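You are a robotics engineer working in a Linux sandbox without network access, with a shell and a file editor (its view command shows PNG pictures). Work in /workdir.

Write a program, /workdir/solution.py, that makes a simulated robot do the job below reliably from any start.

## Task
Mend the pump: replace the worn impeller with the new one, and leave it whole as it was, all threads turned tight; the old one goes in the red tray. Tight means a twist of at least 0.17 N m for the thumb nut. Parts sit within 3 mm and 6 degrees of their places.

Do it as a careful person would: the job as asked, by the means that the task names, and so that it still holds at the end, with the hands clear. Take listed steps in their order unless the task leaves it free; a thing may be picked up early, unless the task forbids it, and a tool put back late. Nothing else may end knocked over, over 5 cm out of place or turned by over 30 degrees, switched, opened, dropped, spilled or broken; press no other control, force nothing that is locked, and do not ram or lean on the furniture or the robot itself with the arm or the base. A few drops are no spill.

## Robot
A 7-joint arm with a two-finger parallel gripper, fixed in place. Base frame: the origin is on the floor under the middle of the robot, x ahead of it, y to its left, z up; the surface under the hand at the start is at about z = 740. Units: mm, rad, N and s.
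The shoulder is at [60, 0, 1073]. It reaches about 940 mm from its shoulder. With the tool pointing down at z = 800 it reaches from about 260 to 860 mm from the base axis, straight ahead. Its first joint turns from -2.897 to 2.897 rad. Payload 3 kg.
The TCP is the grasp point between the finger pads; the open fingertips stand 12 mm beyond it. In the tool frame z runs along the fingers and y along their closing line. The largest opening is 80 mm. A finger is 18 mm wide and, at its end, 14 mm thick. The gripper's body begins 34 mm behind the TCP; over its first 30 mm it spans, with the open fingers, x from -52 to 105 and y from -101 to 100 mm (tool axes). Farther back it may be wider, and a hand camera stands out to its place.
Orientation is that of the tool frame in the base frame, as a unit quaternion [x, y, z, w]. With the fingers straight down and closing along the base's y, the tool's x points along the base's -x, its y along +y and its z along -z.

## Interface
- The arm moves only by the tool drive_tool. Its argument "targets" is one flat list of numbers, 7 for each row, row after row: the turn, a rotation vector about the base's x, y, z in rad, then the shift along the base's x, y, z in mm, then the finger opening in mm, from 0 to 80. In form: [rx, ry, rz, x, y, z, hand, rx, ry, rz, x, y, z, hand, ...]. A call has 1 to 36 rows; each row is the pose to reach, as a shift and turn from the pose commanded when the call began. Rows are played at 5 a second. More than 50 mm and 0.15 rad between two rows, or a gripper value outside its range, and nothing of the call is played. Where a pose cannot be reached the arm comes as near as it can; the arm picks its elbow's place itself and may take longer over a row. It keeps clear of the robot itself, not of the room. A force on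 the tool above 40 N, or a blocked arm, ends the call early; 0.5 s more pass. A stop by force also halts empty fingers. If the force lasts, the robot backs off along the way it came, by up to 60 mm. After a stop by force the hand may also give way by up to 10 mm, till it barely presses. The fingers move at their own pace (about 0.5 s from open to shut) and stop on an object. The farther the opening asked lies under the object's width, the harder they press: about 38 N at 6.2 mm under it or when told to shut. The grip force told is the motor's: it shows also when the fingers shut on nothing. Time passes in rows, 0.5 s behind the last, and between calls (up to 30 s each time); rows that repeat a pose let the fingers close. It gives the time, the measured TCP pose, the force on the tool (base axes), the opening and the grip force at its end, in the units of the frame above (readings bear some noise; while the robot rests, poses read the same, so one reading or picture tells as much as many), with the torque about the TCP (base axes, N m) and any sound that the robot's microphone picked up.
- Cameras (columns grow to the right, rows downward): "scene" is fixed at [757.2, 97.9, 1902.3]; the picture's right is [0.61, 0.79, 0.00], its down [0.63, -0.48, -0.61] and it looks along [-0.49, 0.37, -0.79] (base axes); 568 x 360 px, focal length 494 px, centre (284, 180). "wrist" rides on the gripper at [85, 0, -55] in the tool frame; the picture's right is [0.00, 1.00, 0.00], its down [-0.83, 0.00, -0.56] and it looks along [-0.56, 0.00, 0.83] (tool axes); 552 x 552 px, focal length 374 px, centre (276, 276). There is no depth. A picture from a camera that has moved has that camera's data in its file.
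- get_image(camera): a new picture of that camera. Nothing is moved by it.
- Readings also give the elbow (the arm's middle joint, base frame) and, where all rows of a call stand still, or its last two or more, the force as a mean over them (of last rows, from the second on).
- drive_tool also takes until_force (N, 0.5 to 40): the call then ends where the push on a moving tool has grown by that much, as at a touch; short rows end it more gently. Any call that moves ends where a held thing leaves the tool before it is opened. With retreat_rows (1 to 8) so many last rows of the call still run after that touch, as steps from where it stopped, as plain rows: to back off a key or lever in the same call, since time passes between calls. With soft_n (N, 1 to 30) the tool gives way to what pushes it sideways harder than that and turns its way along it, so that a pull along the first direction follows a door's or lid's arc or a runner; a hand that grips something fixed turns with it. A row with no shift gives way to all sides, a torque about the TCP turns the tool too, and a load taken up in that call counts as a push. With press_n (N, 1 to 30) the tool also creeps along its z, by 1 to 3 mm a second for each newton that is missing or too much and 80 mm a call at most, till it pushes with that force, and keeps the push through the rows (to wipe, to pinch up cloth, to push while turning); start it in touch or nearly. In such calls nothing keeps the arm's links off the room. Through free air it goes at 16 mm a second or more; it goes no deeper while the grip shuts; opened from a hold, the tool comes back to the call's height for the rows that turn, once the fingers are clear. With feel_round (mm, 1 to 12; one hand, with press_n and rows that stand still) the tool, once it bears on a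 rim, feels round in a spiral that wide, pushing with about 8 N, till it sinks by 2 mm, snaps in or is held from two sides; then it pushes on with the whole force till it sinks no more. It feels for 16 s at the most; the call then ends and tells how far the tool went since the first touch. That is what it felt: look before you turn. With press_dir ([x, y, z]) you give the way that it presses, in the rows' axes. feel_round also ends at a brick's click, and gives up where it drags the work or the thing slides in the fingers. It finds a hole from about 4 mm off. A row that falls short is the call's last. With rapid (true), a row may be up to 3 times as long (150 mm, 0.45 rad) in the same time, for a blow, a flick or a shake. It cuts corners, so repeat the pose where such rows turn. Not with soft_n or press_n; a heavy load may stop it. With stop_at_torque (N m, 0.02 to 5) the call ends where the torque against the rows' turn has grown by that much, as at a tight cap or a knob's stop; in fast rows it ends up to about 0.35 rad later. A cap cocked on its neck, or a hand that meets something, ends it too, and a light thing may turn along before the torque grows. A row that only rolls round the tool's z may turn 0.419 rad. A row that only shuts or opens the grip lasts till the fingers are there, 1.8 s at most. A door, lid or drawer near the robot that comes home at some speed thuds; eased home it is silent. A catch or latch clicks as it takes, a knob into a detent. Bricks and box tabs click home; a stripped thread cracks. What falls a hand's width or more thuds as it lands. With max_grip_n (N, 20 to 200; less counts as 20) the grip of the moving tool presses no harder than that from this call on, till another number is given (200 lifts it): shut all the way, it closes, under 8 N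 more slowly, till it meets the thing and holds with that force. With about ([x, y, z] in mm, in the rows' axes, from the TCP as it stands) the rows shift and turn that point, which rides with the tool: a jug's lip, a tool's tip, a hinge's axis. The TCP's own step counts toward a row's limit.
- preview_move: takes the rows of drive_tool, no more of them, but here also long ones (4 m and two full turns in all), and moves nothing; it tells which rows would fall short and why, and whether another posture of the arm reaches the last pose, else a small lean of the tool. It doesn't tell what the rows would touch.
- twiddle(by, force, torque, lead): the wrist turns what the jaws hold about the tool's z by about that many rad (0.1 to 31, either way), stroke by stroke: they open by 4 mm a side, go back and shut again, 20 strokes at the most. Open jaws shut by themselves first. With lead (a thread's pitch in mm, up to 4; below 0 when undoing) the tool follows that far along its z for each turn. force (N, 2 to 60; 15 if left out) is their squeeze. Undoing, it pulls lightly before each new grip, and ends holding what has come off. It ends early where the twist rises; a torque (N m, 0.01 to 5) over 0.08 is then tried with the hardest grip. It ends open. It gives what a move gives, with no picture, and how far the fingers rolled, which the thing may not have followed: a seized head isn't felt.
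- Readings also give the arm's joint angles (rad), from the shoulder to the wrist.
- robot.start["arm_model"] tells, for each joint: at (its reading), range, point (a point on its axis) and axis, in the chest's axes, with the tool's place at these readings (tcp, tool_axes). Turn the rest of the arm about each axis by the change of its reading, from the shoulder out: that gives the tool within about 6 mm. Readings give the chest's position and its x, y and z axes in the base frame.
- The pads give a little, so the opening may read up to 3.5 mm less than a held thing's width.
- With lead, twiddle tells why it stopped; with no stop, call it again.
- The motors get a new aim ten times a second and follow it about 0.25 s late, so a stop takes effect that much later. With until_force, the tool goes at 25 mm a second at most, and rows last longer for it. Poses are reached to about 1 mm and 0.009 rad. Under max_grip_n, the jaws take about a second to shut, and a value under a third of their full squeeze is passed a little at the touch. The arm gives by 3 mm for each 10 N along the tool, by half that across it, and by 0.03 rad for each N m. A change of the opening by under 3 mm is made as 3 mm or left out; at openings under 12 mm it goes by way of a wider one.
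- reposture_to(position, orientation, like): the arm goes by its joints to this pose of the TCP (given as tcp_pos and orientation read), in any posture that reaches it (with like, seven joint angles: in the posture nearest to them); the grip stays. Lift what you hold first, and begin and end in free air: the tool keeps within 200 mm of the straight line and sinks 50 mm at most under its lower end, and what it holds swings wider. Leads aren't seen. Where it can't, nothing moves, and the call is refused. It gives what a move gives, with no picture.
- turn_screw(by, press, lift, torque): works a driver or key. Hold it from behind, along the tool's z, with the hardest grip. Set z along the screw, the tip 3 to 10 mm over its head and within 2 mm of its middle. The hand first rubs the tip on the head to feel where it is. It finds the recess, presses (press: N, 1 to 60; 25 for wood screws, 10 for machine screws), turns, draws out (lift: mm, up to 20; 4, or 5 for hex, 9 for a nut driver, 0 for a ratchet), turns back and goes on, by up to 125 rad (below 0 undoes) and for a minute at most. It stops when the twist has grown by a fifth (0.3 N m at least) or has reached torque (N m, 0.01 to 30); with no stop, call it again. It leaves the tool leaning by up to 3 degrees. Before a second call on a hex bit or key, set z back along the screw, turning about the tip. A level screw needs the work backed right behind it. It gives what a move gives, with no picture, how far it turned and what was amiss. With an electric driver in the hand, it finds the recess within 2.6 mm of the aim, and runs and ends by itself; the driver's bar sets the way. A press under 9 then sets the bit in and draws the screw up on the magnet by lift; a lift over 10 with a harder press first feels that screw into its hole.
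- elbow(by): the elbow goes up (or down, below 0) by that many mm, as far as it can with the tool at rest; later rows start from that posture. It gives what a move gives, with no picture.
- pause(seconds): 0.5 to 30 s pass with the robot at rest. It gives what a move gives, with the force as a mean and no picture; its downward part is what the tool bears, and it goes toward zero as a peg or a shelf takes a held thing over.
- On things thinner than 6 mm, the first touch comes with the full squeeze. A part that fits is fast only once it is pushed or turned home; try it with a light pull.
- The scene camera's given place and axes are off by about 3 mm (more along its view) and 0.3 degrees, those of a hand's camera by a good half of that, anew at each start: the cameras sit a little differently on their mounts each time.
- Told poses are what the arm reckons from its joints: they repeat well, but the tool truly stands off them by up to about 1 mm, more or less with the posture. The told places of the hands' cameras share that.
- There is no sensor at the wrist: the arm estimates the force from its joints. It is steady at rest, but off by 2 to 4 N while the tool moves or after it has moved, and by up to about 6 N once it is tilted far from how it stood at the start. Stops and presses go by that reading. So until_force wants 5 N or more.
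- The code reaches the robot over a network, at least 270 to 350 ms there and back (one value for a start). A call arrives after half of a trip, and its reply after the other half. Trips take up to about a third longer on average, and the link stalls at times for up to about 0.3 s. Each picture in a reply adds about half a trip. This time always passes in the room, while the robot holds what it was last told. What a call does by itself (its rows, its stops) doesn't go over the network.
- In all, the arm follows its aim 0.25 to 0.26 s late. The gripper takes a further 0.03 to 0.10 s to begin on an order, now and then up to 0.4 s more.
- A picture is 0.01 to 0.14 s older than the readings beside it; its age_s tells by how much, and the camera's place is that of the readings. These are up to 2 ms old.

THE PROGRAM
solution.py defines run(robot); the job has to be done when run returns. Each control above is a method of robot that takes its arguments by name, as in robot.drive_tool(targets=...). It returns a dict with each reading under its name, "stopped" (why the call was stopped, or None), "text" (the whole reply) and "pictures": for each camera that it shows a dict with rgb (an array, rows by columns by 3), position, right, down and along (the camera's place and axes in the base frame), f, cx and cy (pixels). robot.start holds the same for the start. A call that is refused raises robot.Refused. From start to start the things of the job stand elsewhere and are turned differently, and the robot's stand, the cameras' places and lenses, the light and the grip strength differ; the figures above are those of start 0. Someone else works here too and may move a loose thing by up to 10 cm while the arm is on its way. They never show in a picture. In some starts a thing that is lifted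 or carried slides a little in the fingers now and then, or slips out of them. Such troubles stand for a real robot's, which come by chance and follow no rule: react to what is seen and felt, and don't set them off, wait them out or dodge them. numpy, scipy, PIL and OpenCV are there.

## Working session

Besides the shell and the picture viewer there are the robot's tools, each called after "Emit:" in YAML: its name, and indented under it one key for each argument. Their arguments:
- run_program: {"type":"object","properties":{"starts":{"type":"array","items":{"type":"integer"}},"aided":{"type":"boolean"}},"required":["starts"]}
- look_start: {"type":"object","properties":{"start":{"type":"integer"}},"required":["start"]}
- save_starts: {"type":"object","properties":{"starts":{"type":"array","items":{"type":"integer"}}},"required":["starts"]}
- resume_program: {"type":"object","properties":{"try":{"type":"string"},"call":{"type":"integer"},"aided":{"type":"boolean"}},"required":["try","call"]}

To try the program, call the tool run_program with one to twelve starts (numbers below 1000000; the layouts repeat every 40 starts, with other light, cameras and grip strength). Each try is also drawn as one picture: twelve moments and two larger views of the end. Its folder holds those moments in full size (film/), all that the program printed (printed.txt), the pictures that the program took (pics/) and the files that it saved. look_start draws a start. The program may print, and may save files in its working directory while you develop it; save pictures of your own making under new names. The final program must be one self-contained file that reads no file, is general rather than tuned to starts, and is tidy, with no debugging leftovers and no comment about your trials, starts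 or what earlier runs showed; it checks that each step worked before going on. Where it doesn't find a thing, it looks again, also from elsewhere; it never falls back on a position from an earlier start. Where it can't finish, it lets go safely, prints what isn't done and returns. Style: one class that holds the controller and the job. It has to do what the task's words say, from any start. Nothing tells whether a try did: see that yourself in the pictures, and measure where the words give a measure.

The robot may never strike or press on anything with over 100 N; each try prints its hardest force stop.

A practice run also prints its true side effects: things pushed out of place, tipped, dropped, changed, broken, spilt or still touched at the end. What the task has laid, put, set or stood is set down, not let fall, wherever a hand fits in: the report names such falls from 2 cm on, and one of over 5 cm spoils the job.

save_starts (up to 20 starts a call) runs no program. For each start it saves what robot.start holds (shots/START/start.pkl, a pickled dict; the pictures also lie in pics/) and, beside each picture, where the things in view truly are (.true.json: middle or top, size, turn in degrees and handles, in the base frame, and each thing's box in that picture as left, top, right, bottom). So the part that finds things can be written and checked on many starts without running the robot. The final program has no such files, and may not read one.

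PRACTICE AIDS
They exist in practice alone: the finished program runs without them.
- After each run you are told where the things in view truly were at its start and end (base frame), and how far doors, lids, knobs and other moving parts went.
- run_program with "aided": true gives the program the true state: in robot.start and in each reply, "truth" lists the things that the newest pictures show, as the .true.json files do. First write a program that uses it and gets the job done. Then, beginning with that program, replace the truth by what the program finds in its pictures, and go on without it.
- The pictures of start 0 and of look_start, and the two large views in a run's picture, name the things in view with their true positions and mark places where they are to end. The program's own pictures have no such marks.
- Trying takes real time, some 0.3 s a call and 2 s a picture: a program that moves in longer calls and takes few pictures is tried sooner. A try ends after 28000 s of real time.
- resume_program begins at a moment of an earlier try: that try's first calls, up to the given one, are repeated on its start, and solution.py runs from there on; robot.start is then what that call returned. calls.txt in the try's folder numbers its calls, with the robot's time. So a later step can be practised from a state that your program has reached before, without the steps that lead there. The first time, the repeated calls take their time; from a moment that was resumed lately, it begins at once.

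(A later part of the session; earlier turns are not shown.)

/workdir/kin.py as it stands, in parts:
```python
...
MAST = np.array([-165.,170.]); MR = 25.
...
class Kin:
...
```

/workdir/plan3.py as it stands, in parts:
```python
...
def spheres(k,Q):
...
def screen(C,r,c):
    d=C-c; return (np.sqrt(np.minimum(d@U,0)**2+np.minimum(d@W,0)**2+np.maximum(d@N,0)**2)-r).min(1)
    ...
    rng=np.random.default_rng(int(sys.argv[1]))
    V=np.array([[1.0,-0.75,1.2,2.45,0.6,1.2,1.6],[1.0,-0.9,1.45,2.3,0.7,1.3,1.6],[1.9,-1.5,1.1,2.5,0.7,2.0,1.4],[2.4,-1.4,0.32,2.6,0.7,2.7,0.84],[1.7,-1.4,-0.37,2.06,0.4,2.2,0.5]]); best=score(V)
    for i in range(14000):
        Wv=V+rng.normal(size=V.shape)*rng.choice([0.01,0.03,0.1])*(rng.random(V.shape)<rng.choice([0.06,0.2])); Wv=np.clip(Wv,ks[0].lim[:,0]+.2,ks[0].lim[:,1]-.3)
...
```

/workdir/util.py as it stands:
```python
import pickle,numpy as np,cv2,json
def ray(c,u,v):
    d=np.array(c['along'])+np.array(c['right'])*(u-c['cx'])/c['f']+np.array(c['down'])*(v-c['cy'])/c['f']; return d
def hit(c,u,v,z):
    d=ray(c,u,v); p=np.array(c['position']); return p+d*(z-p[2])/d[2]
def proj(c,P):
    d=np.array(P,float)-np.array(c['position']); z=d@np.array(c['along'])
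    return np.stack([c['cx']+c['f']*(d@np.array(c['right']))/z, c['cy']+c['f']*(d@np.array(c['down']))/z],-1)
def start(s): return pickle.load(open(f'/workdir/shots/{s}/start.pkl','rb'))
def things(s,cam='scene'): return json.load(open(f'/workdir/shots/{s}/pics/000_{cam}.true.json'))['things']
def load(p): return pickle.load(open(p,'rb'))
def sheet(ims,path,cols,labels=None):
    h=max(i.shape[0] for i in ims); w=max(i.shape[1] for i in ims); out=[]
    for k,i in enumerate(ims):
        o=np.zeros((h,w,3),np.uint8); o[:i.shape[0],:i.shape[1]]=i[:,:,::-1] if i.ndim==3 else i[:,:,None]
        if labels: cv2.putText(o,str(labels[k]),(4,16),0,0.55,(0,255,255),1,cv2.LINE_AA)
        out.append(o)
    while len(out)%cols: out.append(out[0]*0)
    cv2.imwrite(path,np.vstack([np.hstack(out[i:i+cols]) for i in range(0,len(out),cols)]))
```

```bash
cd /workdir; for r in runs/004_start0 runs/008_* runs/009_* runs/011_start{0,15,22,3}; do echo == $r; cut -c1-420 $r/printed.txt | head -14; done
```

```text
== runs/004_start0
[{'name': 'pump motor', 'centre': [71.0, 683.0, 806.0], 'size': [160.0, 110.0, 114.0], 'yaw': 26.0, 'tilt': 0, 'foot_top_z': [749.0, 863.0]}, {'name': 'pump seal', 'centre': [71.0, 683.0, 808.0], 'size': [56.0, 56.0, 6.0], 'yaw': 26.0, 'tilt': 0, 'foot_top_z': [805.0, 811.0]}, {'name': 'new impeller', 'centre': [268.0, 648.0, 761.0], 'size': [36.0, 36.0, 25.0], 'yaw': -20.0, 'tilt': 0, 'foot_top_z': [749.0, 774.0]}, 
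STOPPED stopped in row 1: the arm was blocked; the commanded pose is now the measured one
time_s: 2.0
tcp_pos: [-185.4, 365.4, 1118.2]
orientation: [-0.001, 1.0, -0.001, 0.0]
ft_force: [0.0, -0.2, -0.2]
torque: [0.08, 0.01, -0.12]
width: 79.9
finger_force: 0.1
joint angles: [0.918, -0.777, 1.002, 2.281, 0.644, 1.391, 1.623]
elbow: [-110.1, -108.1, 1330.0]
joints allow a turn about the tool's z of: [0.698, -1.571]
the forearm leant on something, up to 31 N
chest position: [0.2, -0.1, 1073.1]
== runs/008_start0
[ 1.006 -0.69   0.957  2.29   0.565  1.337  1.689] [16, 21, 23, 25, 28, 32, 36, 40, 45, 51, 57]
Traceback (most recent call last):
  File "solution.py", line 97, in run
    if i: to(q)
          ~~^^^
  File "solution.py", line 89, in to
    a.last=robot.reposture_to(position=[float(v) for v in p],orientation=[float(v) for v in Rot.from_matrix(R).as_quat()],like=[float(v) for v in q]); a.sync()
           ~~~~~~~~~~~~~~~~~~^^^^^^^^^^^^^^^^^^^^^^^^^^^^^^^^^^^^^^^^^^^^^^^^^^^^^^^^^^^^^^^^^^^^^^^^^^^^^^^^^^^^^^^^^^^^^^^^^^^^^^^^^^^^^^^^^^^^^^^^
== runs/008_start15
[ 0.97  -0.772  0.88   2.341  0.582  1.393  1.566] [28, 30, 32, 34, 37, 39, 42, 45, 49, 52, 56]
Traceback (most recent call last):
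  File "solution.py", line 97, in run
    if i: to(q)
          ~~^^^
  File "solution.py", line 89, in to
    a.last=robot.reposture_to(position=[float(v) for v in p],orientation=[float(v) for v in Rot.from_matrix(R).as_quat()],like=[float(v) for v in q]); a.sync()
           ~~~~~~~~~~~~~~~~~~^^^^^^^^^^^^^^^^^^^^^^^^^^^^^^^^^^^^^^^^^^^^^^^^^^^^^^^^^^^^^^^^^^^^^^^^^^^^^^^^^^^^^^^^^^^^^^^^^^^^^^^^^^^^^^^^^^^^^^^^
== runs/008_start22
[ 0.93  -0.711  1.059  2.383  0.649  1.236  1.619] [7, 11, 13, 17, 21, 25, 31, 36, 43, 49, 56]
Traceback (most recent call last):
  File "solution.py", line 97, in run
    if i: to(q)
          ~~^^^
  File "solution.py", line 89, in to
    a.last=robot.reposture_to(position=[float(v) for v in p],orientation=[float(v) for v in Rot.from_matrix(R).as_quat()],like=[float(v) for v in q]); a.sync()
           ~~~~~~~~~~~~~~~~~~^^^^^^^^^^^^^^^^^^^^^^^^^^^^^^^^^^^^^^^^^^^^^^^^^^^^^^^^^^^^^^^^^^^^^^^^^^^^^^^^^^^^^^^^^^^^^^^^^^^^^^^^^^^^^^^^^^^^^^^^
== runs/008_start3
[ 1.078 -0.707  1.008  2.283  0.597  1.334  1.795] [4, 13, 13, 15, 18, 23, 30, 38, 46, 50, 56]
Traceback (most recent call last):
  File "solution.py", line 97, in run
    if i: to(q)
          ~~^^^
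  File "solution.py", line 89, in to
    a.last=robot.reposture_to(position=[float(v) for v in p],orientation=[float(v) for v in Rot.from_matrix(R).as_quat()],like=[float(v) for v in q]); a.sync()
           ~~~~~~~~~~~~~~~~~~^^^^^^^^^^^^^^^^^^^^^^^^^^^^^^^^^^^^^^^^^^^^^^^^^^^^^^^^^^^^^^^^^^^^^^^^^^^^^^^^^^^^^^^^^^^^^^^^^^^^^^^^^^^^^^^^^^^^^^^^
== runs/009_start0
start 0.0 [-186.3, 365.9, 1118.6] [ 1.007 -0.689  0.958  2.29   0.565  1.337  1.689] 16 [-85.0, -103.0, 1347.0] None []
every row is in reach
refused it found no way there; nothing moved
x 1.5 [-170.9, 365.5, 1118.5] [ 1.012 -0.703  0.925  2.314  0.56   1.339  1.658] 23 [-84.1, -106.1, 1346.0] None []
refused it found no way there; nothing moved
x 2.8 [-156.6, 365.6, 1118.8] [ 1.016 -0.712  0.897  2.337  0.553  1.339  1.63 ] 25 [-83.1, -108.0, 1345.9] None []
refused it found no way there; nothing moved
x 4.1 [-141.2, 365.9, 1118.5] [ 1.016 -0.721  0.869  2.358  0.546  1.339  1.6  ] 27 [-82.1, -110.1, 1345.9] None []
refused it found no way there; nothing moved
x 5.4 [-126.0, 365.7, 1118.3] [ 0.962 -0.771  0.874  2.372  0.579  1.367  1.536] 27 [-95.9, -112.9, 1336.1] None []
refused it found no way there; nothing moved
x 7.0 [-111.2, 366.0, 1118.8] [ 0.864 -0.855  0.902  2.381  0.644  1.419  1.442] 23 [-122.1, -114.1, 1319.1] None []
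refused it found no way there; nothing moved
x 8.3 [-96.9, 365.6, 1118.9] [ 0.808 -0.906  0.906  2.391  0.675  1.452  1.375] 21 [-137.1, -111.8, 1307.9] None []
== runs/009_start15
start 0.0 [-139.8, 362.9, 1128.0] [ 0.97  -0.773  0.88   2.34   0.583  1.393  1.566] 28 [-96.0, -115.1, 1336.1] None []
would fall short: row 1 (row 1: the arm would meet the robot's body; short by 22.0 mm and 0.0 rad; another posture of the arm reaches the last pose)
refused it found no way there; nothing moved
x 1.6 [-124.4, 363.1, 1127.9] [ 0.97  -0.778  0.852  2.361  0.572  1.391  1.538] 31 [-95.1, -116.1, 1336.0] None []
refused it found no way there; nothing moved
x 3.2 [-110.0, 362.6, 1128.0] [ 0.873 -0.862  0.88   2.37   0.635  1.443  1.443] 27 [-121.0, -117.1, 1318.2] None []
refused it found no way there; nothing moved
x 4.6 [-94.9, 363.2, 1128.0] [ 0.813 -0.911  0.883  2.381  0.665  1.473  1.375] 24 [-136.0, -113.9, 1308.1] None []
refused it found no way there; nothing moved
x 6.2 [-80.2, 362.9, 1128.1] [ 0.689 -1.023  0.909  2.382  0.745  1.557  1.262] 16 [-169.1, -104.1, 1281.0] None []
refused it found no way there; nothing moved
x 8.0 [-65.4, 363.1, 1128.1] [ 0.545 -1.166  0.927  2.379  0.836  1.67   1.133] 5 [-206.0, -84.0, 1242.9] None []
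refused it found no way there; nothing moved
x 9.3 [-64.9, 362.8, 1128.0] [ 0.546 -1.166  0.927  2.381  0.834  1.669  1.133] 5 [-206.0, -84.0, 1242.9] None []
== runs/009_start22
start 0.0 [-174.7, 371.2, 1066.8] [ 0.93  -0.71   1.059  2.384  0.649  1.236  1.618] 7 [-102.9, -98.1, 1338.8] None []
every row is in reach
refused it found no way there; nothing moved
x 1.6 [-160.3, 370.8, 1066.8] [ 0.937 -0.719  1.028  2.409  0.644  1.234  1.59 ] 10 [-101.0, -99.9, 1339.1] None []
refused it found no way there; nothing moved
x 3.0 [-144.8, 371.5, 1067.3] [ 0.939 -0.726  1.     2.429  0.635  1.234  1.56 ] 11 [-100.0, -101.1, 1339.0] None []
refused it found no way there; nothing moved
x 4.4 [-129.8, 370.8, 1066.9] [ 0.89  -0.78   1.004  2.445  0.675  1.267  1.494] 11 [-114.2, -105.1, 1328.9] None []
refused it found no way there; nothing moved
STOPPED stopped in row 1: the arm was blocked (forearm on something outside); the commanded pose is now the measured one
Traceback (most recent call last):
== runs/009_start3
start 0.0 [-234.5, 336.4, 1110.7] [ 1.077 -0.707  1.009  2.283  0.597  1.333  1.796] 4 [-83.0, -118.0, 1342.0] None []
every row is in reach
refused it found no way there; nothing moved
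x 1.6 [-219.7, 335.8, 1110.4] [ 1.091 -0.723  0.974  2.313  0.595  1.337  1.766] 8 [-80.9, -123.1, 1341.1] None []
refused it found no way there; nothing moved
x 3.0 [-204.7, 336.7, 1110.6] [ 1.098 -0.735  0.942  2.339  0.59   1.337  1.738] 4 [-80.0, -125.9, 1339.9] None []
refused it found no way there; nothing moved
x 4.5 [-189.7, 336.6, 1110.4] [ 1.105 -0.749  0.911  2.365  0.583  1.339  1.709] 0 [-77.9, -130.1, 1338.8] None []
refused it found no way there; nothing moved
x 5.8 [-175.0, 336.2, 1110.6] [ 1.11  -0.764  0.881  2.389  0.578  1.34   1.681] -1 [-76.9, -133.9, 1337.9] None []
refused it found no way there; nothing moved
x 7.4 [-159.4, 336.9, 1110.3] [ 1.086 -0.794  0.869  2.41   0.588  1.356  1.634] 0 [-83.9, -137.2, 1332.0] None []
refused it found no way there; nothing moved
x 8.8 [-144.8, 336.7, 1110.5] [ 1.033 -0.848  0.871  2.426  0.621  1.386  1.567] 1 [-98.2, -141.0, 1322.0] None []
== runs/011_start0
start 0.0 [-186.3, 365.9, 1118.6] [ 1.007 -0.689  0.958  2.29   0.565  1.337  1.689] 12 [-85.0, -103.0, 1347.0] None []
[-108.987    2.53 ]
want [ 1.018 -0.661  1.225  2.099  0.565  1.337  1.689] [-330.147  315.176 1115.541]
got 2.6 [-317.6, 322.6, 1114.4] [ 1.051 -0.599  1.196  2.119  0.504  1.309  1.738] 46 [-83.1, -95.2, 1351.3] the arm was blocked (forearm on something outside); the commanded pose is now the measured one ['the forearm leant on something, up to 46 N']
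want [ 2.4  -1.4   0.32  2.6   0.7   2.7   0.84] [   7.089 -160.757 1208.459]
got 4.4 [-297.7, 233.0, 1120.7] [ 1.267 -0.733  1.049  2.201  0.534  1.531  1.585] 42 [-62.2, -150.9, 1334.9] the force on the tool passed its limit at 40 N (the readings are from after the stop); the commanded pose is now the measured one ['the forearm leant on something, up to 55 N']
refused [ 1.7  -1.4  -0.37  2.06  0.4   2.2   0.5 ] it found no way there; nothing moved
== runs/011_start15
start 0.0 [-139.8, 362.9, 1128.0] [ 0.97  -0.773  0.88   2.34   0.583  1.393  1.566] 5 [-96.0, -115.1, 1336.1] None []
[-105.496   25.125]
want [ 0.944 -0.731  1.236  2.099  0.582  1.393  1.566] [-308.704  326.524 1110.759]
got 1.6 [-309.2, 326.3, 1111.1] [ 0.948 -0.724  1.236  2.098  0.574  1.391  1.574] 63 [-114.0, -108.0, 1328.1] None []
want [ 2.4  -1.4   0.32  2.6   0.7   2.7   0.84] [   7.027 -160.683 1208.268]
got 3.9 [-299.4, 289.6, 1112.3] [ 1.105 -0.684  1.147  2.155  0.515  1.431  1.576] 52 [-85.0, -120.8, 1339.0] the arm was blocked; the commanded pose is now the measured one ['the forearm leant on something, up to 49 N']
want [ 1.7  -1.4  -0.37  2.06  0.4   2.2   0.5 ] [  95.753    7.487 1407.138]
got 5.8 [-291.3, 279.5, 1122.3] [ 1.185 -0.684  1.096  2.169  0.438  1.436  1.606] 46 [-72.0, -130.0, 1342.1] the arm was blocked; the commanded pose is now the measured one ['the forearm leant on something, up to 60 N']
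refused [ 1.523 -0.088  0.     2.149 -0.     1.08   0.   ] it found no way there; nothing moved
== runs/011_start22
start 0.0 [-174.7, 371.2, 1066.8] [ 0.93  -0.71   1.059  2.384  0.649  1.236  1.618] 6 [-102.9, -98.1, 1338.8] None []
[-113.928   -0.08 ]
want [ 0.945 -0.715  1.278  2.149  0.649  1.236  1.619] [-324.955  339.239 1091.063]
got 2.7 [-205.8, 368.5, 1071.0] [ 1.007 -0.627  1.063  2.347  0.572  1.185  1.674] 9 [-83.0, -91.0, 1353.1] the arm was blocked (forearm on something outside); the commanded pose is now the measured one ['the forearm leant on something, up to 58 N']
want [ 2.4  -1.4   0.32  2.6   0.7   2.7   0.84] [   7.001 -160.51  1208.432]
got 5.0 [-224.8, 328.3, 1062.5] [ 1.14  -0.599  1.021  2.37   0.541  1.239  1.709] 16 [-63.0, -100.0, 1357.8] the arm was blocked (forearm on something outside); the commanded pose is now the measured one ['the forearm leant on something, up to 58 N']
refused [ 1.7  -1.4  -0.37  2.06  0.4   2.2   0.5 ] it found no way there; nothing moved
== runs/011_start3
start 0.0 [-234.5, 336.4, 1110.7] [ 1.077 -0.707  1.009  2.283  0.597  1.333  1.796] 15 [-83.0, -118.0, 1342.0] None []
[-89.86  -31.088]
want [ 1.06  -0.624  1.217  2.109  0.597  1.334  1.795] [-342.476  300.184 1111.586]
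got 1.4 [-342.7, 299.9, 1111.4] [ 1.07  -0.611  1.215  2.11   0.588  1.326  1.799] 59 [-83.9, -100.9, 1348.0] None []
want [ 2.4  -1.4   0.32  2.6   0.7   2.7   0.84] [   6.836 -160.762 1208.454]
got 3.9 [-306.1, 243.0, 1110.7] [ 1.225 -0.719  1.073  2.21   0.602  1.497  1.641] 40 [-69.1, -143.1, 1336.9] the arm was blocked; the commanded pose is now the measured one ['the forearm leant on something, up to 87 N']
want [ 1.7  -1.4  -0.37  2.06  0.4   2.2   0.5 ] [  95.643    7.375 1407.254]
got 5.7 [-275.1, 215.9, 1143.8] [ 1.204 -0.874  0.972  2.203  0.649  1.728  1.459] 21 [-79.9, -174.0, 1311.0] the arm was blocked; the commanded pose is now the measured one ['the forearm leant on something, up to 52 N']
refused [ 1.597 -0.088  0.     2.149  0.     1.08  -0.001] it found no way there; nothing moved
```

View /workdir/start0/pics/000_scene.png

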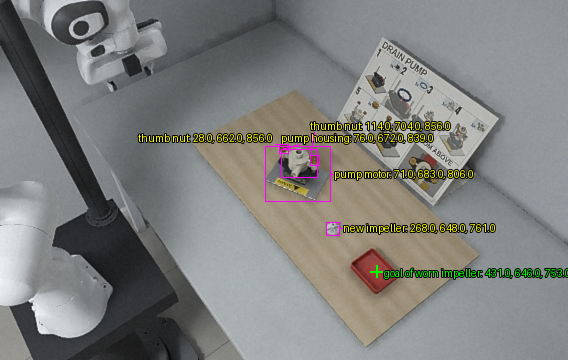

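```bash
cd /workdir; ls -lt tmp | head -40; python -c "
from util import *
for s in range(40):
    st=start(s); c=st['pictures']['scene']; print(s,np.round(c['position']),np.round(c['along'],2),st['tcp_pos'],np.round(st['joint angles'],2))
"
```

```text
total 22812
-rw-r--r-- 1 agent agent    1647 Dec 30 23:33 p1.txt
-rw-r--r-- 1 agent agent    1648 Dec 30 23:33 p0.txt
-rw-r--r-- 1 agent agent 2471770 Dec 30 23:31 b.png
-rw-r--r-- 1 agent agent 2522937 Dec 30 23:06 a.png
-rw-r--r-- 1 agent agent 1049537 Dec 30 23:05 c.png
-rw-r--r-- 1 agent agent 2618005 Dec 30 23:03 wr1.png
-rw-r--r-- 1 agent agent 2658953 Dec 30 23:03 wr0.png
-rw-r--r-- 1 agent agent 2922515 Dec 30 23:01 sc3.png
-rw-r--r-- 1 agent agent 3095660 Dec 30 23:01 sc2.png
-rw-r--r-- 1 agent agent 3056170 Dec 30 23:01 sc1.png
-rw-r--r-- 1 agent agent 2936543 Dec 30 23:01 sc0.png
0 [ 757.   98. 1902.] [-0.49  0.37 -0.79] [-186.3, 365.9, 1118.6] [ 1.01 -0.69  0.96  2.29  0.56  1.34  1.69]
1 [ 622.  347. 1601.] [-0.52  0.29 -0.8 ] [-78.9, 374.5, 1056.0] [ 1.68 -0.45  0.23  2.56  0.12  1.02  1.83]
2 [ 640. -308. 1505.] [-0.09  0.78 -0.61] [456.2, -25.0, 1068.0] [-0.02 -0.46 -0.04  2.54 -0.02  1.05 -0.05]
3 [ 903.  236. 1811.] [-0.63  0.32 -0.7 ] [-234.5, 336.4, 1110.7] [ 1.08 -0.71  1.01  2.28  0.6   1.33  1.8 ]
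4 [ 618.  511. 1616.] [-0.58  0.17 -0.8 ] [-52.2, 391.7, 1055.1] [ 1.34 -0.46  0.48  2.53  0.24  1.04  1.66]
5 [ 286. -973. 1567.] [ 0.28  0.79 -0.54] [482.8, 5.8, 1113.9] [ 0.01 -0.41  0.01  2.38  0.    1.17  0.01]
6 [ 624.   -4. 1575.] [-0.28 -0.63 -0.72] [121.3, -443.7, 1105.6] [-1.41 -0.33 -0.02  2.33 -0.01  1.14 -1.43]
7 [-192.  395. 1392.] [ 0.85 -0.   -0.52] [388.0, 106.6, 1061.6] [ 0.44 -0.64 -0.12  2.7  -0.08  1.08  0.38]
8 [-356.  158. 1498.] [ 0.55  0.54 -0.64] [208.5, 466.7, 1108.0] [ 1.26 -0.2   0.    2.2   0.    1.14  1.26]
9 [ 717.    8. 1473.] [-0.36 -0.67 -0.64] [22.8, -533.7, 1020.8] [-1.63  0.02 -0.01  2.18 -0.    0.94 -1.64]
10 [ 734.  413. 1498.] [-0.61  0.34 -0.72] [-72.2, 476.7, 1023.7] [ 0.76 -0.2   1.05  2.31  0.22  0.94  1.68]
11 [ 887.  472. 1424.] [-0.8   0.11 -0.59] [394.0, 296.8, 1100.3] [ 0.72 -0.33  0.01  2.34  0.    1.12  0.72]
12 [ 845.  199. 1426.] [-0.62  0.54 -0.57] [396.6, 394.5, 1027.8] [ 0.86 -0.04  0.01  2.23  0.    0.95  0.86]
13 [ 431. -960. 1814.] [ 0.28  0.66 -0.7 ] [362.3, -314.3, 1126.2] [ 0.06 -0.53 -0.74  2.31 -0.37  1.26 -0.49]
14 [-156.  842. 1357.] [ 0.76 -0.43 -0.48] [397.9, 101.3, 1120.9] [ 0.26 -0.65  0.03  2.55  0.02  1.24  0.27]
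15 [ 695.  186. 1947.] [-0.42  0.39 -0.82] [-139.8, 362.9, 1128.0] [ 0.97 -0.77  0.88  2.34  0.58  1.39  1.57]
16 [ 565.  329. 1630.] [-0.48  0.29 -0.82] [137.4, 455.1, 1104.3] [ 1.34 -0.28  0.06  2.29  0.02  1.13  1.39]
17 [-176.  773. 1515.] [ 0.72 -0.28 -0.63] [45.8, 506.8, 1102.9] [ 1.03 -0.17  0.54  2.15  0.1   1.14  1.52]
18 [ 629.  525. 1506.] [ 0.09 -0.72 -0.69] [400.6, -3.4, 1098.7] [ 0.01 -0.68 -0.01  2.63 -0.01  1.19 -0.  ]
19 [ 597. -852. 1376.] [ 0.09  0.83 -0.54] [372.8, -272.2, 1040.7] [ 0.2  -0.57 -0.87  2.52 -0.48  1.07 -0.33]
20 [ 883.   76. 1719.] [-0.62  0.42 -0.66] [-160.9, 468.2, 1045.2] [ 1.28 -0.08  0.72  2.21  0.06  0.99  1.96]
21 [-358.  527. 1581.] [ 0.64  0.12 -0.75] [391.1, 287.1, 1021.0] [ 0.7  -0.26  0.01  2.5   0.    0.91  0.71]
22 [-298.  293. 1652.] [ 0.54  0.46 -0.71] [-174.7, 371.2, 1066.8] [ 0.93 -0.71  1.06  2.38  0.65  1.24  1.62]
23 [ 647.  167. 1506.] [-0.56  0.53 -0.64] [-60.4, 482.0, 1073.7] [ 1.04 -0.21  0.74  2.23  0.16  1.07  1.69]
24 [ 731.  310. 1447.] [-0.66  0.35 -0.67] [-119.3, 525.8, 1044.6] [ 2.06  0.05 -0.16  2.08  0.01  1.01  1.89]
25 [ 311. -609. 1485.] [ 0.36  0.65 -0.66] [370.9, 419.6, 1063.1] [ 0.93 -0.07  0.01  2.17  0.    1.04  0.93]
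26 [ 949.  233. 1389.] [-0.8   0.33 -0.51] [359.9, 213.0, 1123.0] [ 0.61 -0.6   0.01  2.51  0.    1.23  0.61]
27 [ 758. -313. 1425.] [-0.29  0.78 -0.56] [408.6, -8.4, 1082.4] [-0.01 -0.64 -0.02  2.64 -0.01  1.14 -0.02]
28 [  51.  502. 1814.] [ 0.48 -0.49 -0.72] [345.4, -341.2, 1043.0] [ 0.19 -0.52 -1.    2.42 -0.5   1.07 -0.49]
29 [ 825.  344. 1556.] [-0.63  0.25 -0.74] [240.1, 468.2, 1122.5] [ 1.19 -0.18  0.01  2.13  0.    1.18  1.2 ]
30 [ 852.  342. 1503.] [-0.68  0.29 -0.67] [406.8, 321.6, 1115.1] [ 0.72 -0.26  0.03  2.24  0.01  1.16  0.74]
31 [ -84.  533. 1463.] [ 0.75 -0.15 -0.65] [413.8, 363.6, 1093.0] [ 0.8  -0.14  0.    2.17  0.    1.11  0.8 ]
32 [ 835.  302. 1426.] [-0.68  0.39 -0.62] [5.6, 421.4, 1060.1] [ 1.01 -0.45  0.65  2.47  0.31  1.06  1.45]
33 [-160. -888. 1450.] [ 0.64  0.43 -0.64] [449.6, -182.9, 1128.4] [-0.32 -0.4  -0.11  2.34 -0.04  1.2  -0.4 ]
34 [-434.  324. 1492.] [ 0.59  0.48 -0.65] [98.7, 389.2, 1043.2] [ 1.32 -0.45  0.15  2.6   0.08  0.99  1.41]
35 [ 794.  482. 1528.] [-0.68  0.16 -0.71] [316.5, 367.6, 1118.6] [ 0.95 -0.33  0.01  2.3   0.    1.17  0.96]
36 [-209.  468. 1460.] [ 0.83 -0.07 -0.56] [468.9, 12.9, 1074.3] [ 0.02 -0.42  0.01  2.5   0.    1.07  0.03]
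37 [ -84. -683. 1631.] [ 0.55  0.6  -0.59] [344.3, 341.7, 1120.9] [ 0.86 -0.35  0.01  2.31  0.    1.18  0.87]
38 [-414.  298. 1474.] [ 0.68  0.39 -0.62] [245.0, 398.6, 1063.8] [ 1.13 -0.32  0.    2.43  0.    1.03  1.14]
39 [ 950.  332. 1868.] [-0.57  0.24 -0.79] [8.8, 503.5, 1031.7] [ 1.11 -0.09  0.55  2.27  0.06  0.95  1.63]
```

View /workdir/tmp/b.png

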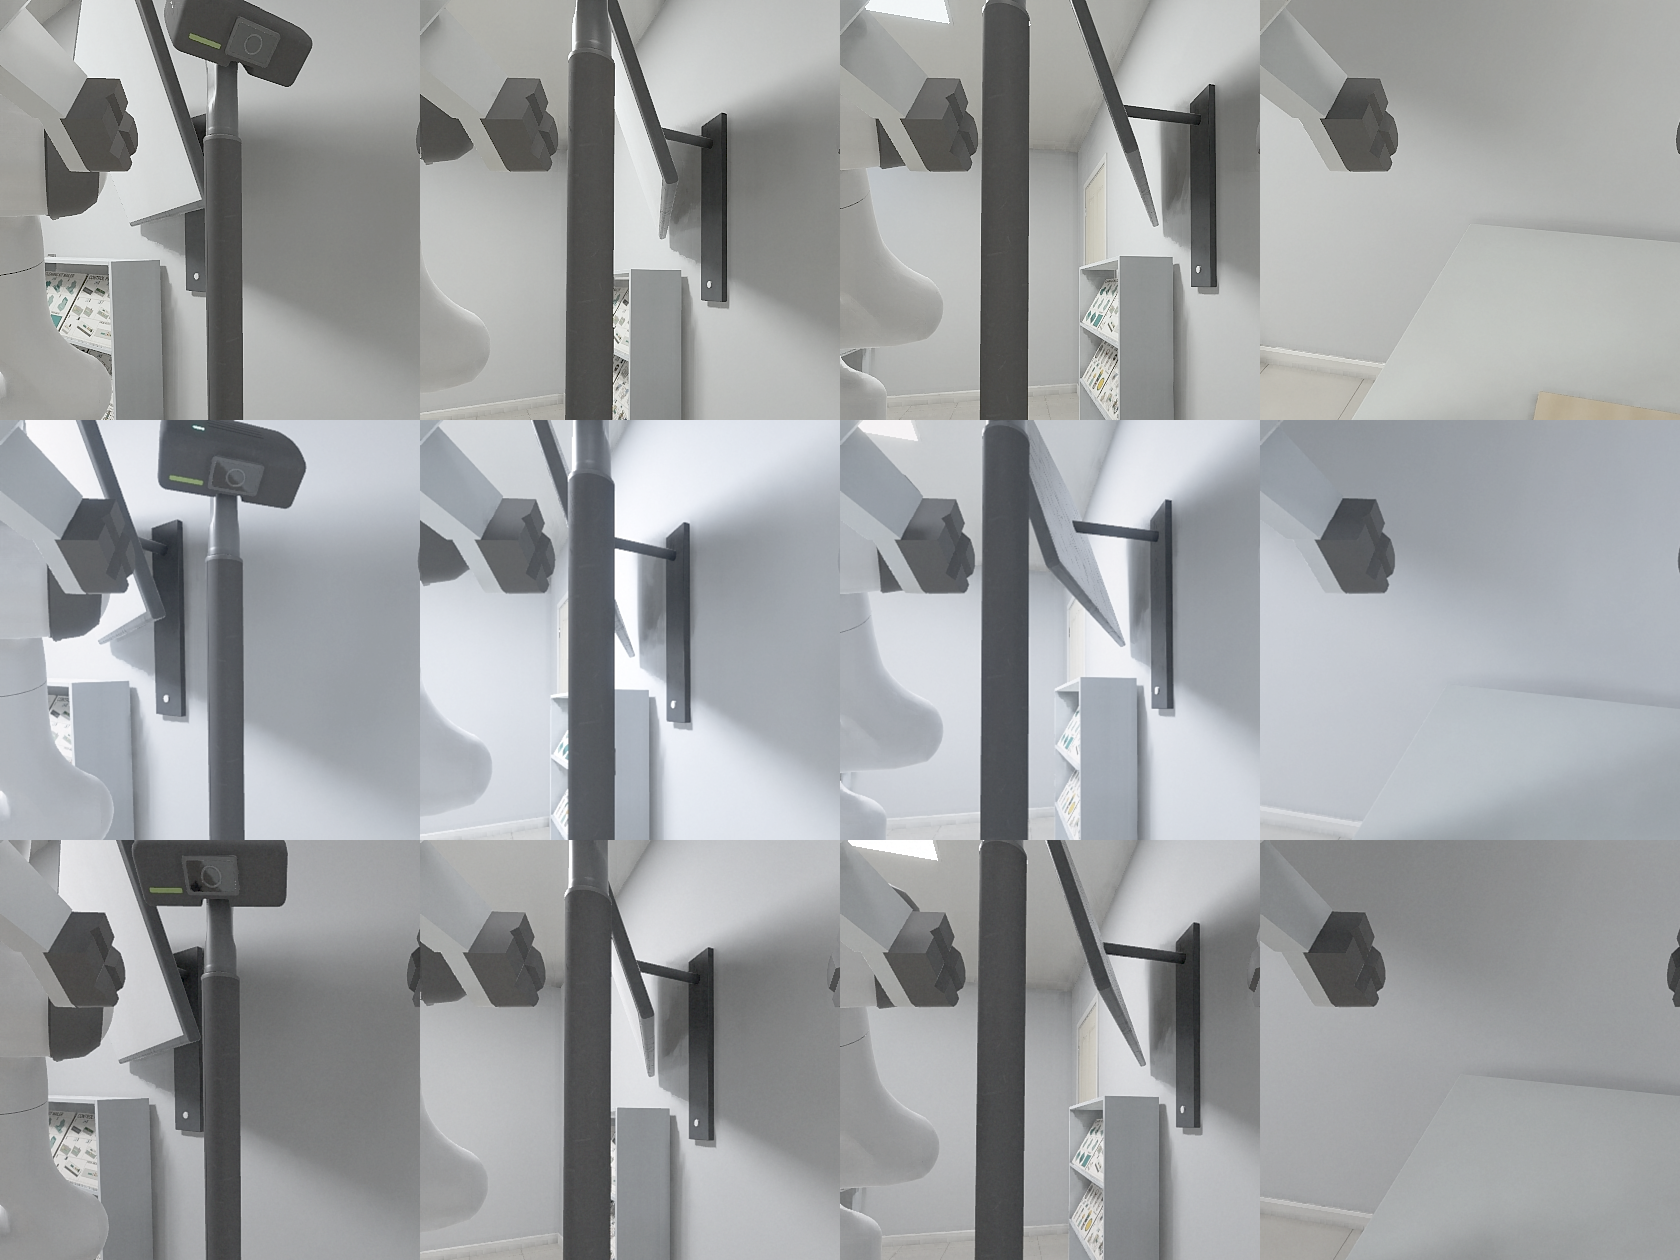

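```bash
cd /workdir; cat > fit22.py <<'EOF'
from plan3 import *
k=Kin(start(22)); print(k.lim)
hits={22:[[1.007,-0.627,1.063,2.347,0.572,1.185,1.674],[1.14,-0.599,1.021,2.37,0.541,1.239,1.709],[1.33,-0.333,1.124,2.353,0.782,1.457,1.607]],
0:[[1.051,-0.599,1.196,2.119,0.504,1.309,1.738],[0.918,-0.777,1.002,2.281,0.644,1.391,1.623],[1.267,-0.733,1.049,2.201,0.534,1.531,1.585]],
15:[[1.105,-0.684,1.147,2.155,0.515,1.431,1.576],[1.185,-0.684,1.096,2.169,0.438,1.436,1.606]],
3:[[1.225,-0.719,1.073,2.21,0.602,1.497,1.641],[1.204,-0.874,0.972,2.203,0.649,1.728,1.459]]}
for s,H in hits.items():
    k=Kin(start(s)); print('start',s)
    for q in [k.q0]+H:
        C,r,P,A,p,M=spheres(k,np.array([q]))
        h=np.linalg.norm(C[0,:,:2]-MAST,axis=1)-r-MR
        print(np.round(q,2),'mast',np.round(h[:12]),'\n   ',[tuple(int(v) for v in C[0,i]) for i in (1,3,5,7,9,11,12,14)])
EOF
python fit22.py; grep -h "" runs/009_start22/printed.txt | tail -25 | cut -c1-200
```

```text
[ 0.87 -0.39 -0.29]
[array([-200., -110., 1358.]), array([-202.,  -70., 1358.]), array([-206.,  -30., 1358.])]
[array([-200., -110., 1358.]), array([-212.,  -70., 1358.]), array([-218.,  -30., 1358.])]
[array([-200., -110., 1358.]), array([-208.,  -70., 1358.]), array([-206.,  -30., 1358.])]
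[array([-200., -110., 1358.]), array([-218.,  -70., 1358.]), array([-222.,  -30., 1358.])]
[[-2.86  2.86]
 [-1.73  1.73]
 [-2.86  2.86]
 [ 0.1   3.04]
 [-2.86  2.86]
 [-0.58  3.12]
 [-3.65  2.08]]
start 22
[ 0.93 -0.71  1.06  2.38  0.65  1.24  1.62] mast [ 34.  65.  64.  46.  34.  22.   7.   9.  50.  88. 126. 158.] 
    [(-252, 279, 1274), (-256, 204, 1300), (-239, 148, 1320), (-160, 81, 1345), (-157, 0, 1373), (-153, -65, 1396), (-57, -84, 1371), (-147, -111, 1306)]
[ 1.01 -0.63  1.06  2.35  0.57  1.18  1.67] mast [ 32.  68.  70.  53.  42.  30.  12.   9.  49.  87. 124. 156.] 
    [(-272, 264, 1276), (-267, 190, 1305), (-243, 137, 1327), (-158, 81, 1355), (-144, 3, 1386), (-133, -60, 1411), (-37, -71, 1381), (-127, -109, 1323)]
[ 1.14 -0.6   1.02  2.37  0.54  1.24  1.71] mast [ 16.  61.  70.  57.  50.  44.  30.  26.  66. 102. 139. 171.] 
    [(-285, 233, 1274), (-273, 160, 1305), (-244, 111, 1328), (-153, 64, 1357), (-132, -10, 1390), (-115, -72, 1417), (-19, -76, 1385), (-107, -124, 1331)]
[ 1.33 -0.33  1.12  2.35  0.78  1.46  1.61] mast [ 36. 102. 111.  95.  83.  67.  39.  12.  43.  73. 104. 132.] 
    [(-340, 189, 1256), (-307, 133, 1304), (-264, 100, 1333), (-162, 78, 1351), (-120, 22, 1399), (-85, -23, 1438), (6, -8, 1400), (-64, -91, 1366)]
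start 0
[ 1.01 -0.69  0.96  2.29  0.56  1.34  1.69] mast [ 29.  60.  58.  41.  30.  22.  12.  20.  63. 102. 141. 174.] 
    [(-257, 268, 1325), (-255, 190, 1344), (-233, 134, 1358), (-150, 70, 1375), (-140, -11, 1395), (-132, -78, 1411), (-37, -90, 1376), (-131, -115, 1317)]
[ 1.05 -0.6   1.2   2.12  0.5   1.31  1.74] mast [ 62. 126. 138. 125. 117. 105.  80.  46.  80. 114. 149. 181.] 
    [(-363, 200, 1315), (-337, 127, 1334), (-298, 81, 1351), (-200, 49, 1375), (-165, -24, 1396), (-136, -86, 1414), (-42, -67, 1380), (-122, -122, 1321)]
[ 0.92 -0.78  1.    2.28  0.64  1.39  1.62] mast [ 29.  67.  69.  52.  43.  35.  23.  24.  67. 106. 145. 179.] 
    [(-262, 273, 1325), (-266, 194, 1340), (-248, 136, 1350), (-169, 66, 1364), (-164, -17, 1379), (-161, -85, 1392), (-65, -100, 1363), (-155, -117, 1295)]
[ 1.27 -0.73  1.05  2.2   0.53  1.53  1.58] mast [ 42. 123. 151. 147. 147. 145. 131. 108. 145. 180. 217. 248.] 
    [(-358, 131, 1328), (-329, 57, 1341), (-288, 12, 1353), (-188, -16, 1372), (-149, -90, 1387), (-116, -151, 1398), (-24, -124, 1368), (-100, -177, 1302)]
start 15
[ 0.97 -0.77  0.88  2.34  0.58  1.39  1.57] mast [ 28.  45.  38.  18.   8.   4.   6.  29.  71. 110. 149. 183.] 
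    [(-221, 275, 1335), (-229, 197, 1349), (-214, 138, 1360), (-140, 63, 1373), (-140, -19, 1388), (-140, -88, 1401), (-47, -109, 1366), (-143, -120, 1305)]
[ 1.1  -0.68  1.15  2.15  0.52  1.43  1.58] mast [ 52. 124. 142. 134. 129. 122. 102.  73. 108. 143. 179. 210.] 
    [(-363, 178, 1314), (-338, 103, 1330), (-300, 56, 1344), (-203, 22, 1368), (-168, -53, 1386), (-140, -115, 1401), (-45, -95, 1372), (-123, -146, 1306)]
[ 1.18 -0.68  1.1   2.17  0.44  1.44  1.61] mast [ 46. 119. 141. 135. 132. 127. 110.  84. 120. 155. 191. 223.] 
    [(-359, 159, 1318), (-331, 85, 1332), (-291, 39, 1347), (-194, 8, 1374), (-157, -65, 1391), (-126, -127, 1405), (-33, -103, 1373), (-110, -156, 1309)]
start 3
[ 1.08 -0.71  1.01  2.28  0.6   1.33  1.8 ] mast [ 15.  69.  81.  70.  65.  61.  49.  43.  85. 123. 162. 195.] 
    [(-295, 232, 1317), (-285, 154, 1336), (-258, 101, 1350), (-168, 46, 1368), (-150, -33, 1388), (-134, -99, 1404), (-38, -100, 1373), (-127, -136, 1310)]
[ 1.23 -0.72  1.07  2.21  0.6   1.5   1.64] mast [ 40. 119. 144. 139. 138. 135. 119.  96. 133. 168. 205. 236.] 
    [(-357, 148, 1324), (-330, 74, 1339), (-290, 28, 1352), (-191, -4, 1368), (-154, -79, 1385), (-124, -140, 1399), (-30, -117, 1369), (-107, -169, 1303)]
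[ 1.2  -0.87  0.97  2.2   0.65  1.73  1.46] mast [ 21. 105. 138. 138. 143. 145. 137. 124. 164. 201. 239. 272.] 
    [(-342, 138, 1360), (-321, 61, 1362), (-286, 10, 1365), (-189, -32, 1370), (-159, -112, 1372), (-134, -177, 1374), (-39, -157, 1347), (-120, -190, 1275)]
  File "<frozen runpy>", line 203, in _run_module_as_main
  File "<frozen runpy>", line 88, in _run_code
  File "solution.py", line 100, in run
    a.go(a.p+[15,0,0]); st('x')
    ~~~~^^^^^^^^^^^^^^
  File "solution.py", line 26, in go
    if 'until_force' not in kw and 'stop_at_torque' not in kw and 'press_n' not in kw: raise RuntimeError(s.last['text'])
                                                                                       ^^^^^^^^^^^^^^^^^^^^^^^^^^^^^^^^^^
RuntimeError: time_s: 6.2
tcp_pos: [-128.8, 371.0, 1067.1]
orientation: [0.001, 1.0, -0.001, -0.001]
ft_force: [0.1, 0.7, 0.3]
torque: [-0.1, -0.04, 0.06]
width: 80.0
finger_force: 0.1
joint angles: [0.826, -0.855, 1.04, 2.436, 0.74, 1.318, 1.442]
elbow: [-135.8, -107.0, 1311.9]
joints allow a turn about the tool's z of: [0.873, -0.349]
the forearm leant on something, up to 26 N
chest position: [0.4, -0.0, 1073.1]
chest axes: [[1.0, 0.0, -0.0003], [0.0, 1.0, 0.0001], [0.0003, -0.0001, 1.0]]
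stops so far: 1
stopped in row 1: the arm was blocked (forearm on something outside); the commanded pose is now the measured one
```

```bash
cd /workdir; cat > fit22.py <<'EOF'
from plan3 import *
hits={22:[[1.007,-0.627,1.063,2.347,0.572,1.185,1.674],[1.14,-0.599,1.021,2.37,0.541,1.239,1.709],[1.33,-0.333,1.124,2.353,0.782,1.457,1.607],[0.826,-0.855,1.04,2.436,0.74,1.318,1.442]],
0:[[1.051,-0.599,1.196,2.119,0.504,1.309,1.738],[0.918,-0.777,1.002,2.281,0.644,1.391,1.623]],
15:[[1.105,-0.684,1.147,2.155,0.515,1.431,1.576],[1.185,-0.684,1.096,2.169,0.438,1.436,1.606]],
3:[[1.225,-0.719,1.073,2.21,0.602,1.497,1.641],[1.204,-0.874,0.972,2.203,0.649,1.728,1.459]]}
v1=np.array([1.51,-0.26,1.13,2.34,0.86,1.54,1.61])
free={22:[[0.89,-0.78,1.004,2.445,0.675,1.267,1.494]],0:[[0.808,-0.906,0.906,2.391,0.675,1.452,1.375],[0.864,-0.855,0.902,2.381,0.644,1.419,1.442]],15:[[0.948,-0.724,1.236,2.098,0.574,1.391,1.574],[0.545,-1.166,0.927,2.379,0.836,1.67,1.133]],3:[[1.07,-0.611,1.215,2.11,0.588,1.326,1.799]]}
for s,H in hits.items():
    k=Kin(start(s)); F=[k.q0]+free[s]
    if s!=22: F+=list(k.q0+(v1-k.q0)*T)
    Ch,r=spheres(k,np.array(H))[:2]; Cf=spheres(k,np.array(F))[0]
    res=[]
    for cx in range(-320,-150,5):
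        for cy in range(-140,140,10):
            for cz in (1340,1355,1370,1385):
                c=np.array([cx,cy,cz]); dh=screen(Ch,r,c); df=screen(Cf,r,c)
                res.append((np.sqrt((dh**2).sum()+(np.minimum(df,0)**2).sum()),cx,cy,cz,dh))
    res.sort(key=lambda x:x[0]); print(s)
    for x in res[:8]: print('  ',round(x[0],1),x[1:4],x[4])
EOF
python fit22.py
```

```text
[ 0.87 -0.39 -0.29]
[array([-200., -110., 1358.]), array([-202.,  -70., 1358.]), array([-206.,  -30., 1358.])]
[array([-200., -110., 1358.]), array([-212.,  -70., 1358.]), array([-218.,  -30., 1358.])]
[array([-200., -110., 1358.]), array([-208.,  -70., 1358.]), array([-206.,  -30., 1358.])]
[array([-200., -110., 1358.]), array([-218.,  -70., 1358.]), array([-222.,  -30., 1358.])]
22
   4.3 (-200, 60, 1385) [-1.55 -1.02 -1.35  1.31]
   6.0 (-210, 60, 1370) [ 3.08 -1.32 -4.41 -2.37]
   6.1 (-200, 70, 1385) [-2.26 -1.01 -3.9   3.95]
   6.5 (-205, 60, 1385) [2.91 3.34 2.25 4.21]
   8.0 (-205, 70, 1385) [ 1.8   3.35 -0.14  7.02]
   8.1 (-210, 50, 1370) [ 0.92  4.6   1.75 -5.71]
   8.4 (-200, 50, 1385) [-4.28  0.8   2.85 -1.14]
   8.5 (-205, 50, 1385) [0.43 5.02 6.2  1.56]
0
   4.7 (-235, -20, 1340) [-4.24  1.55]
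   5.1 (-225, -30, 1385) [-1.24  4.93]
   5.1 (-230, -20, 1370) [-2.74  4.35]
   5.3 (-230, -20, 1355) [-5.11  0.52]
   5.4 (-235, -20, 1355) [-1.    5.32]
   5.6 (-170, -140, 1355) [3.87 0.77]
   5.6 (-225, -20, 1385) [-4.47  3.43]
   5.8 (-175, -140, 1340) [ 1.44 -3.7 ]
15
   0.2 (-285, 20, 1385) [0.04 0.22]
   0.5 (-295, 10, 1355) [ 0.08 -0.47]
   1.6 (-290, 10, 1370) [-0.27 -1.6 ]
   1.8 (-310, 40, 1370) [ 1.63 -0.83]
   1.9 (-300, 10, 1340) [1.88 0.14]
   2.0 (-295, 20, 1370) [-2.03  0.2 ]
   2.4 (-300, 20, 1370) [2.14 1.1 ]
   2.7 (-320, 40, 1355) [-2.56 -0.84]
3
   4.3 (-225, -70, 1385) [ 3.38 -2.58]
   4.3 (-320, 10, 1340) [ 1.98 -3.78]
   4.3 (-320, 10, 1355) [4.28 0.02]
   4.8 (-285, -10, 1385) [ 4.52 -1.57]
   4.8 (-315, 10, 1355) [ 0.25 -4.79]
   5.0 (-240, -60, 1340) [ 3.65 -3.43]
   5.2 (-315, 10, 1370) [ 5.08 -0.86]
   5.3 (-230, -70, 1370) [ 4.9  -1.95]
```

```bash
cd /workdir; python - <<'EOF'
s=open('plan3.py').read()
a=s.index('CS=[]'); b=s.index('ALL=')
s=s[:a]+'''CS=[[np.array(c,float) for c in cs] for cs in (
 [(-228,-20,1365),(-240,20,1365)],[(-260,0,1365),(-230,-70,1365)],[(-250,20,1365),(-290,40,1365)],[(-205,60,1378),(-212,60,1365),(-212,80,1378)])]
'''+s[b:]
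s=s.replace("V=np.array([[1.0,-0.75,1.2,2.45,0.6,1.2,1.6],[1.0,-0.9,1.45,2.3,0.7,1.3,1.6],[1.9,-1.5,1.1,2.5,0.7,2.0,1.4],[2.4,-1.4,0.32,2.6,0.7,2.7,0.84],[1.7,-1.4,-0.37,2.06,0.4,2.2,0.5]])",
"V=np.array([[1.1,-0.5,1.1,2.65,0.7,1.3,1.6],[1.5,-0.3,1.1,2.6,0.82,1.63,1.59],[1.94,-0.12,0.99,2.74,0.73,1.77,1.55],[2.56,-1.53,0.70,2.74,0.81,2.29,1.29],[2.04,-1.42,-0.35,2.68,0.56,1.92,0.80]])")
s=s.replace("range(14000)","range(12000)")
open('plan4.py','w').write(s)
EOF
(OMP_NUM_THREADS=1 timeout 560 python plan4.py 0 > tmp/p0.txt &  OMP_NUM_THREADS=1 timeout 560 python plan4.py 1 > tmp/p1.txt; wait); cat tmp/p0.txt tmp/p1.txt
```

```text
[ 0.87 -0.39 -0.29]
-9.63995171454236 array([[ 1.36, -0.36,  1.08,  2.44,  0.36,  1.25,  1.78],
       [ 2.18, -0.86,  1.07,  2.74,  0.41,  1.54,  1.36],
       [ 2.18, -0.86,  1.07,  2.74,  0.41,  1.54,  1.36],
       [ 2.13, -1.37,  0.32,  2.74, -0.01,  2.02,  0.69],
       [ 1.89, -1.24,  0.04,  2.67, -0.08,  1.94,  0.53]])
[[12. 14. 15. 17. 17. 17. 16. 16. 15. 15. 15. 16. 16.]
 [22. 25. 29. 32. 35. 38. 41. 41. 40. 39. 38. 38. 37.]]
[[15. 16. 16. 17. 17. 17. 17. 17. 17. 17. 16. 16. 16.]
 [21. 25. 30. 35. 40. 44. 49. 53. 54. 56. 57. 58. 60.]]
[[ 4.  7.  8. 10. 12. 14. 17. 15. 14. 13. 13. 14. 16.]
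 [45. 48. 50. 52. 54. 55. 53. 51. 49. 47. 45. 43. 42.]]
[[ 7.  9. 12. 13. 13. 14. 15. 15. 14. 14. 14. 15. 16.]
 [-2.  1.  3.  6.  6.  7.  8.  8.  9.  9. 10. 10. 10.]]
[10.  6. 15. 25. 27. 39. 45. 58. 69. 79. 79. 69. 58.] [1 1 1 1 1 1 1 1 0 0 4 4 4] [-252.  234.  987.]
[58. 58. 58. 58. 58. 58. 58. 58. 58. 58. 58. 58. 58.] [4 4 4 4 4 4 4 4 4 4 4 4 4] [-174.   -2.  974.]
[58. 53. 50. 48. 48. 44. 40. 36. 27. 24. 29. 31. 34.] [4 4 4 4 4 4 4 0 1 1 0 0 4] [-173.    1.  975.]
[34. 36. 33. 32. 32. 30. 30. 32. 34. 37. 42. 47. 54.] [4 0 0 0 0 0 0 0 0 0 0 0 0] [ -18.   69. 1149.]
[54. 46. 37. 30. 37. 43. 51. 52. 57. 70. 85. 76. 71.] [0 2 0 0 0 2 2 2 2 2 2 2 2] [  31.  133. 1168.]
[ 0.87 -0.39 -0.29]
-11.115711560256045 array([[ 1.28, -0.41,  1.08,  2.43,  0.43,  1.22,  1.71],
       [ 1.96, -0.02,  1.21,  2.74,  0.62,  1.58,  1.31],
       [ 2.07, -0.35,  1.11,  2.7 ,  0.51,  1.66,  1.12],
       [ 2.19, -1.36,  0.37,  2.74,  0.14,  1.96,  0.5 ],
       [ 1.95, -1.29,  0.04,  2.69, -0.01,  1.91,  0.36]])
[[12. 13. 14. 15. 17. 16. 15. 15. 15. 14. 14. 14. 14.]
 [22. 25. 27. 30. 33. 35. 38. 40. 42. 43. 42. 42. 41.]]
[[15. 16. 16. 17. 17. 17. 17. 17. 17. 16. 16. 15. 14.]
 [21. 24. 28. 32. 36. 40. 45. 49. 53. 57. 61. 63. 65.]]
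[[ 4.  7.  7.  8. 10. 12. 14. 17. 16. 15. 14. 14. 14.]
 [45. 47. 49. 51. 52. 53. 54. 54. 52. 50. 49. 47. 45.]]
[[ 7.  9. 11. 12. 12. 13. 13. 14. 14. 14. 14. 14. 14.]
 [-2.  0.  2.  4.  6.  7.  8.  8.  9.  9. 10. 10. 10.]]
[10. 10. 11. 12. 15. 19. 25. 30. 33. 37. 36. 31. 29.] [1 1 1 1 1 1 1 1 1 1 5 5 5] [-249.  260.  997.]
[29. 31. 33. 35. 38. 41. 44. 47. 51. 55. 57. 57. 57.] [5 5 5 5 5 5 5 5 5 5 4 4 4] [-124. -124.  923.]
[57. 54. 52. 50. 48. 44. 40. 35. 29. 27. 25. 27. 39.] [4 4 4 4 4 4 4 0 0 0 1 1 4] [-143.  -70.  940.]
[39. 40. 35. 32. 30. 30. 32. 31. 30. 30. 32. 35. 40.] [4 0 0 0 0 0 0 0 0 0 0 0 0] [ -59.   51. 1138.]
[40. 31. 34. 29. 28. 36. 46. 47. 53. 66. 84. 77. 71.] [0 0 0 0 0 2 2 2 2 2 2 2 2] [   8.  124. 1167.]
```

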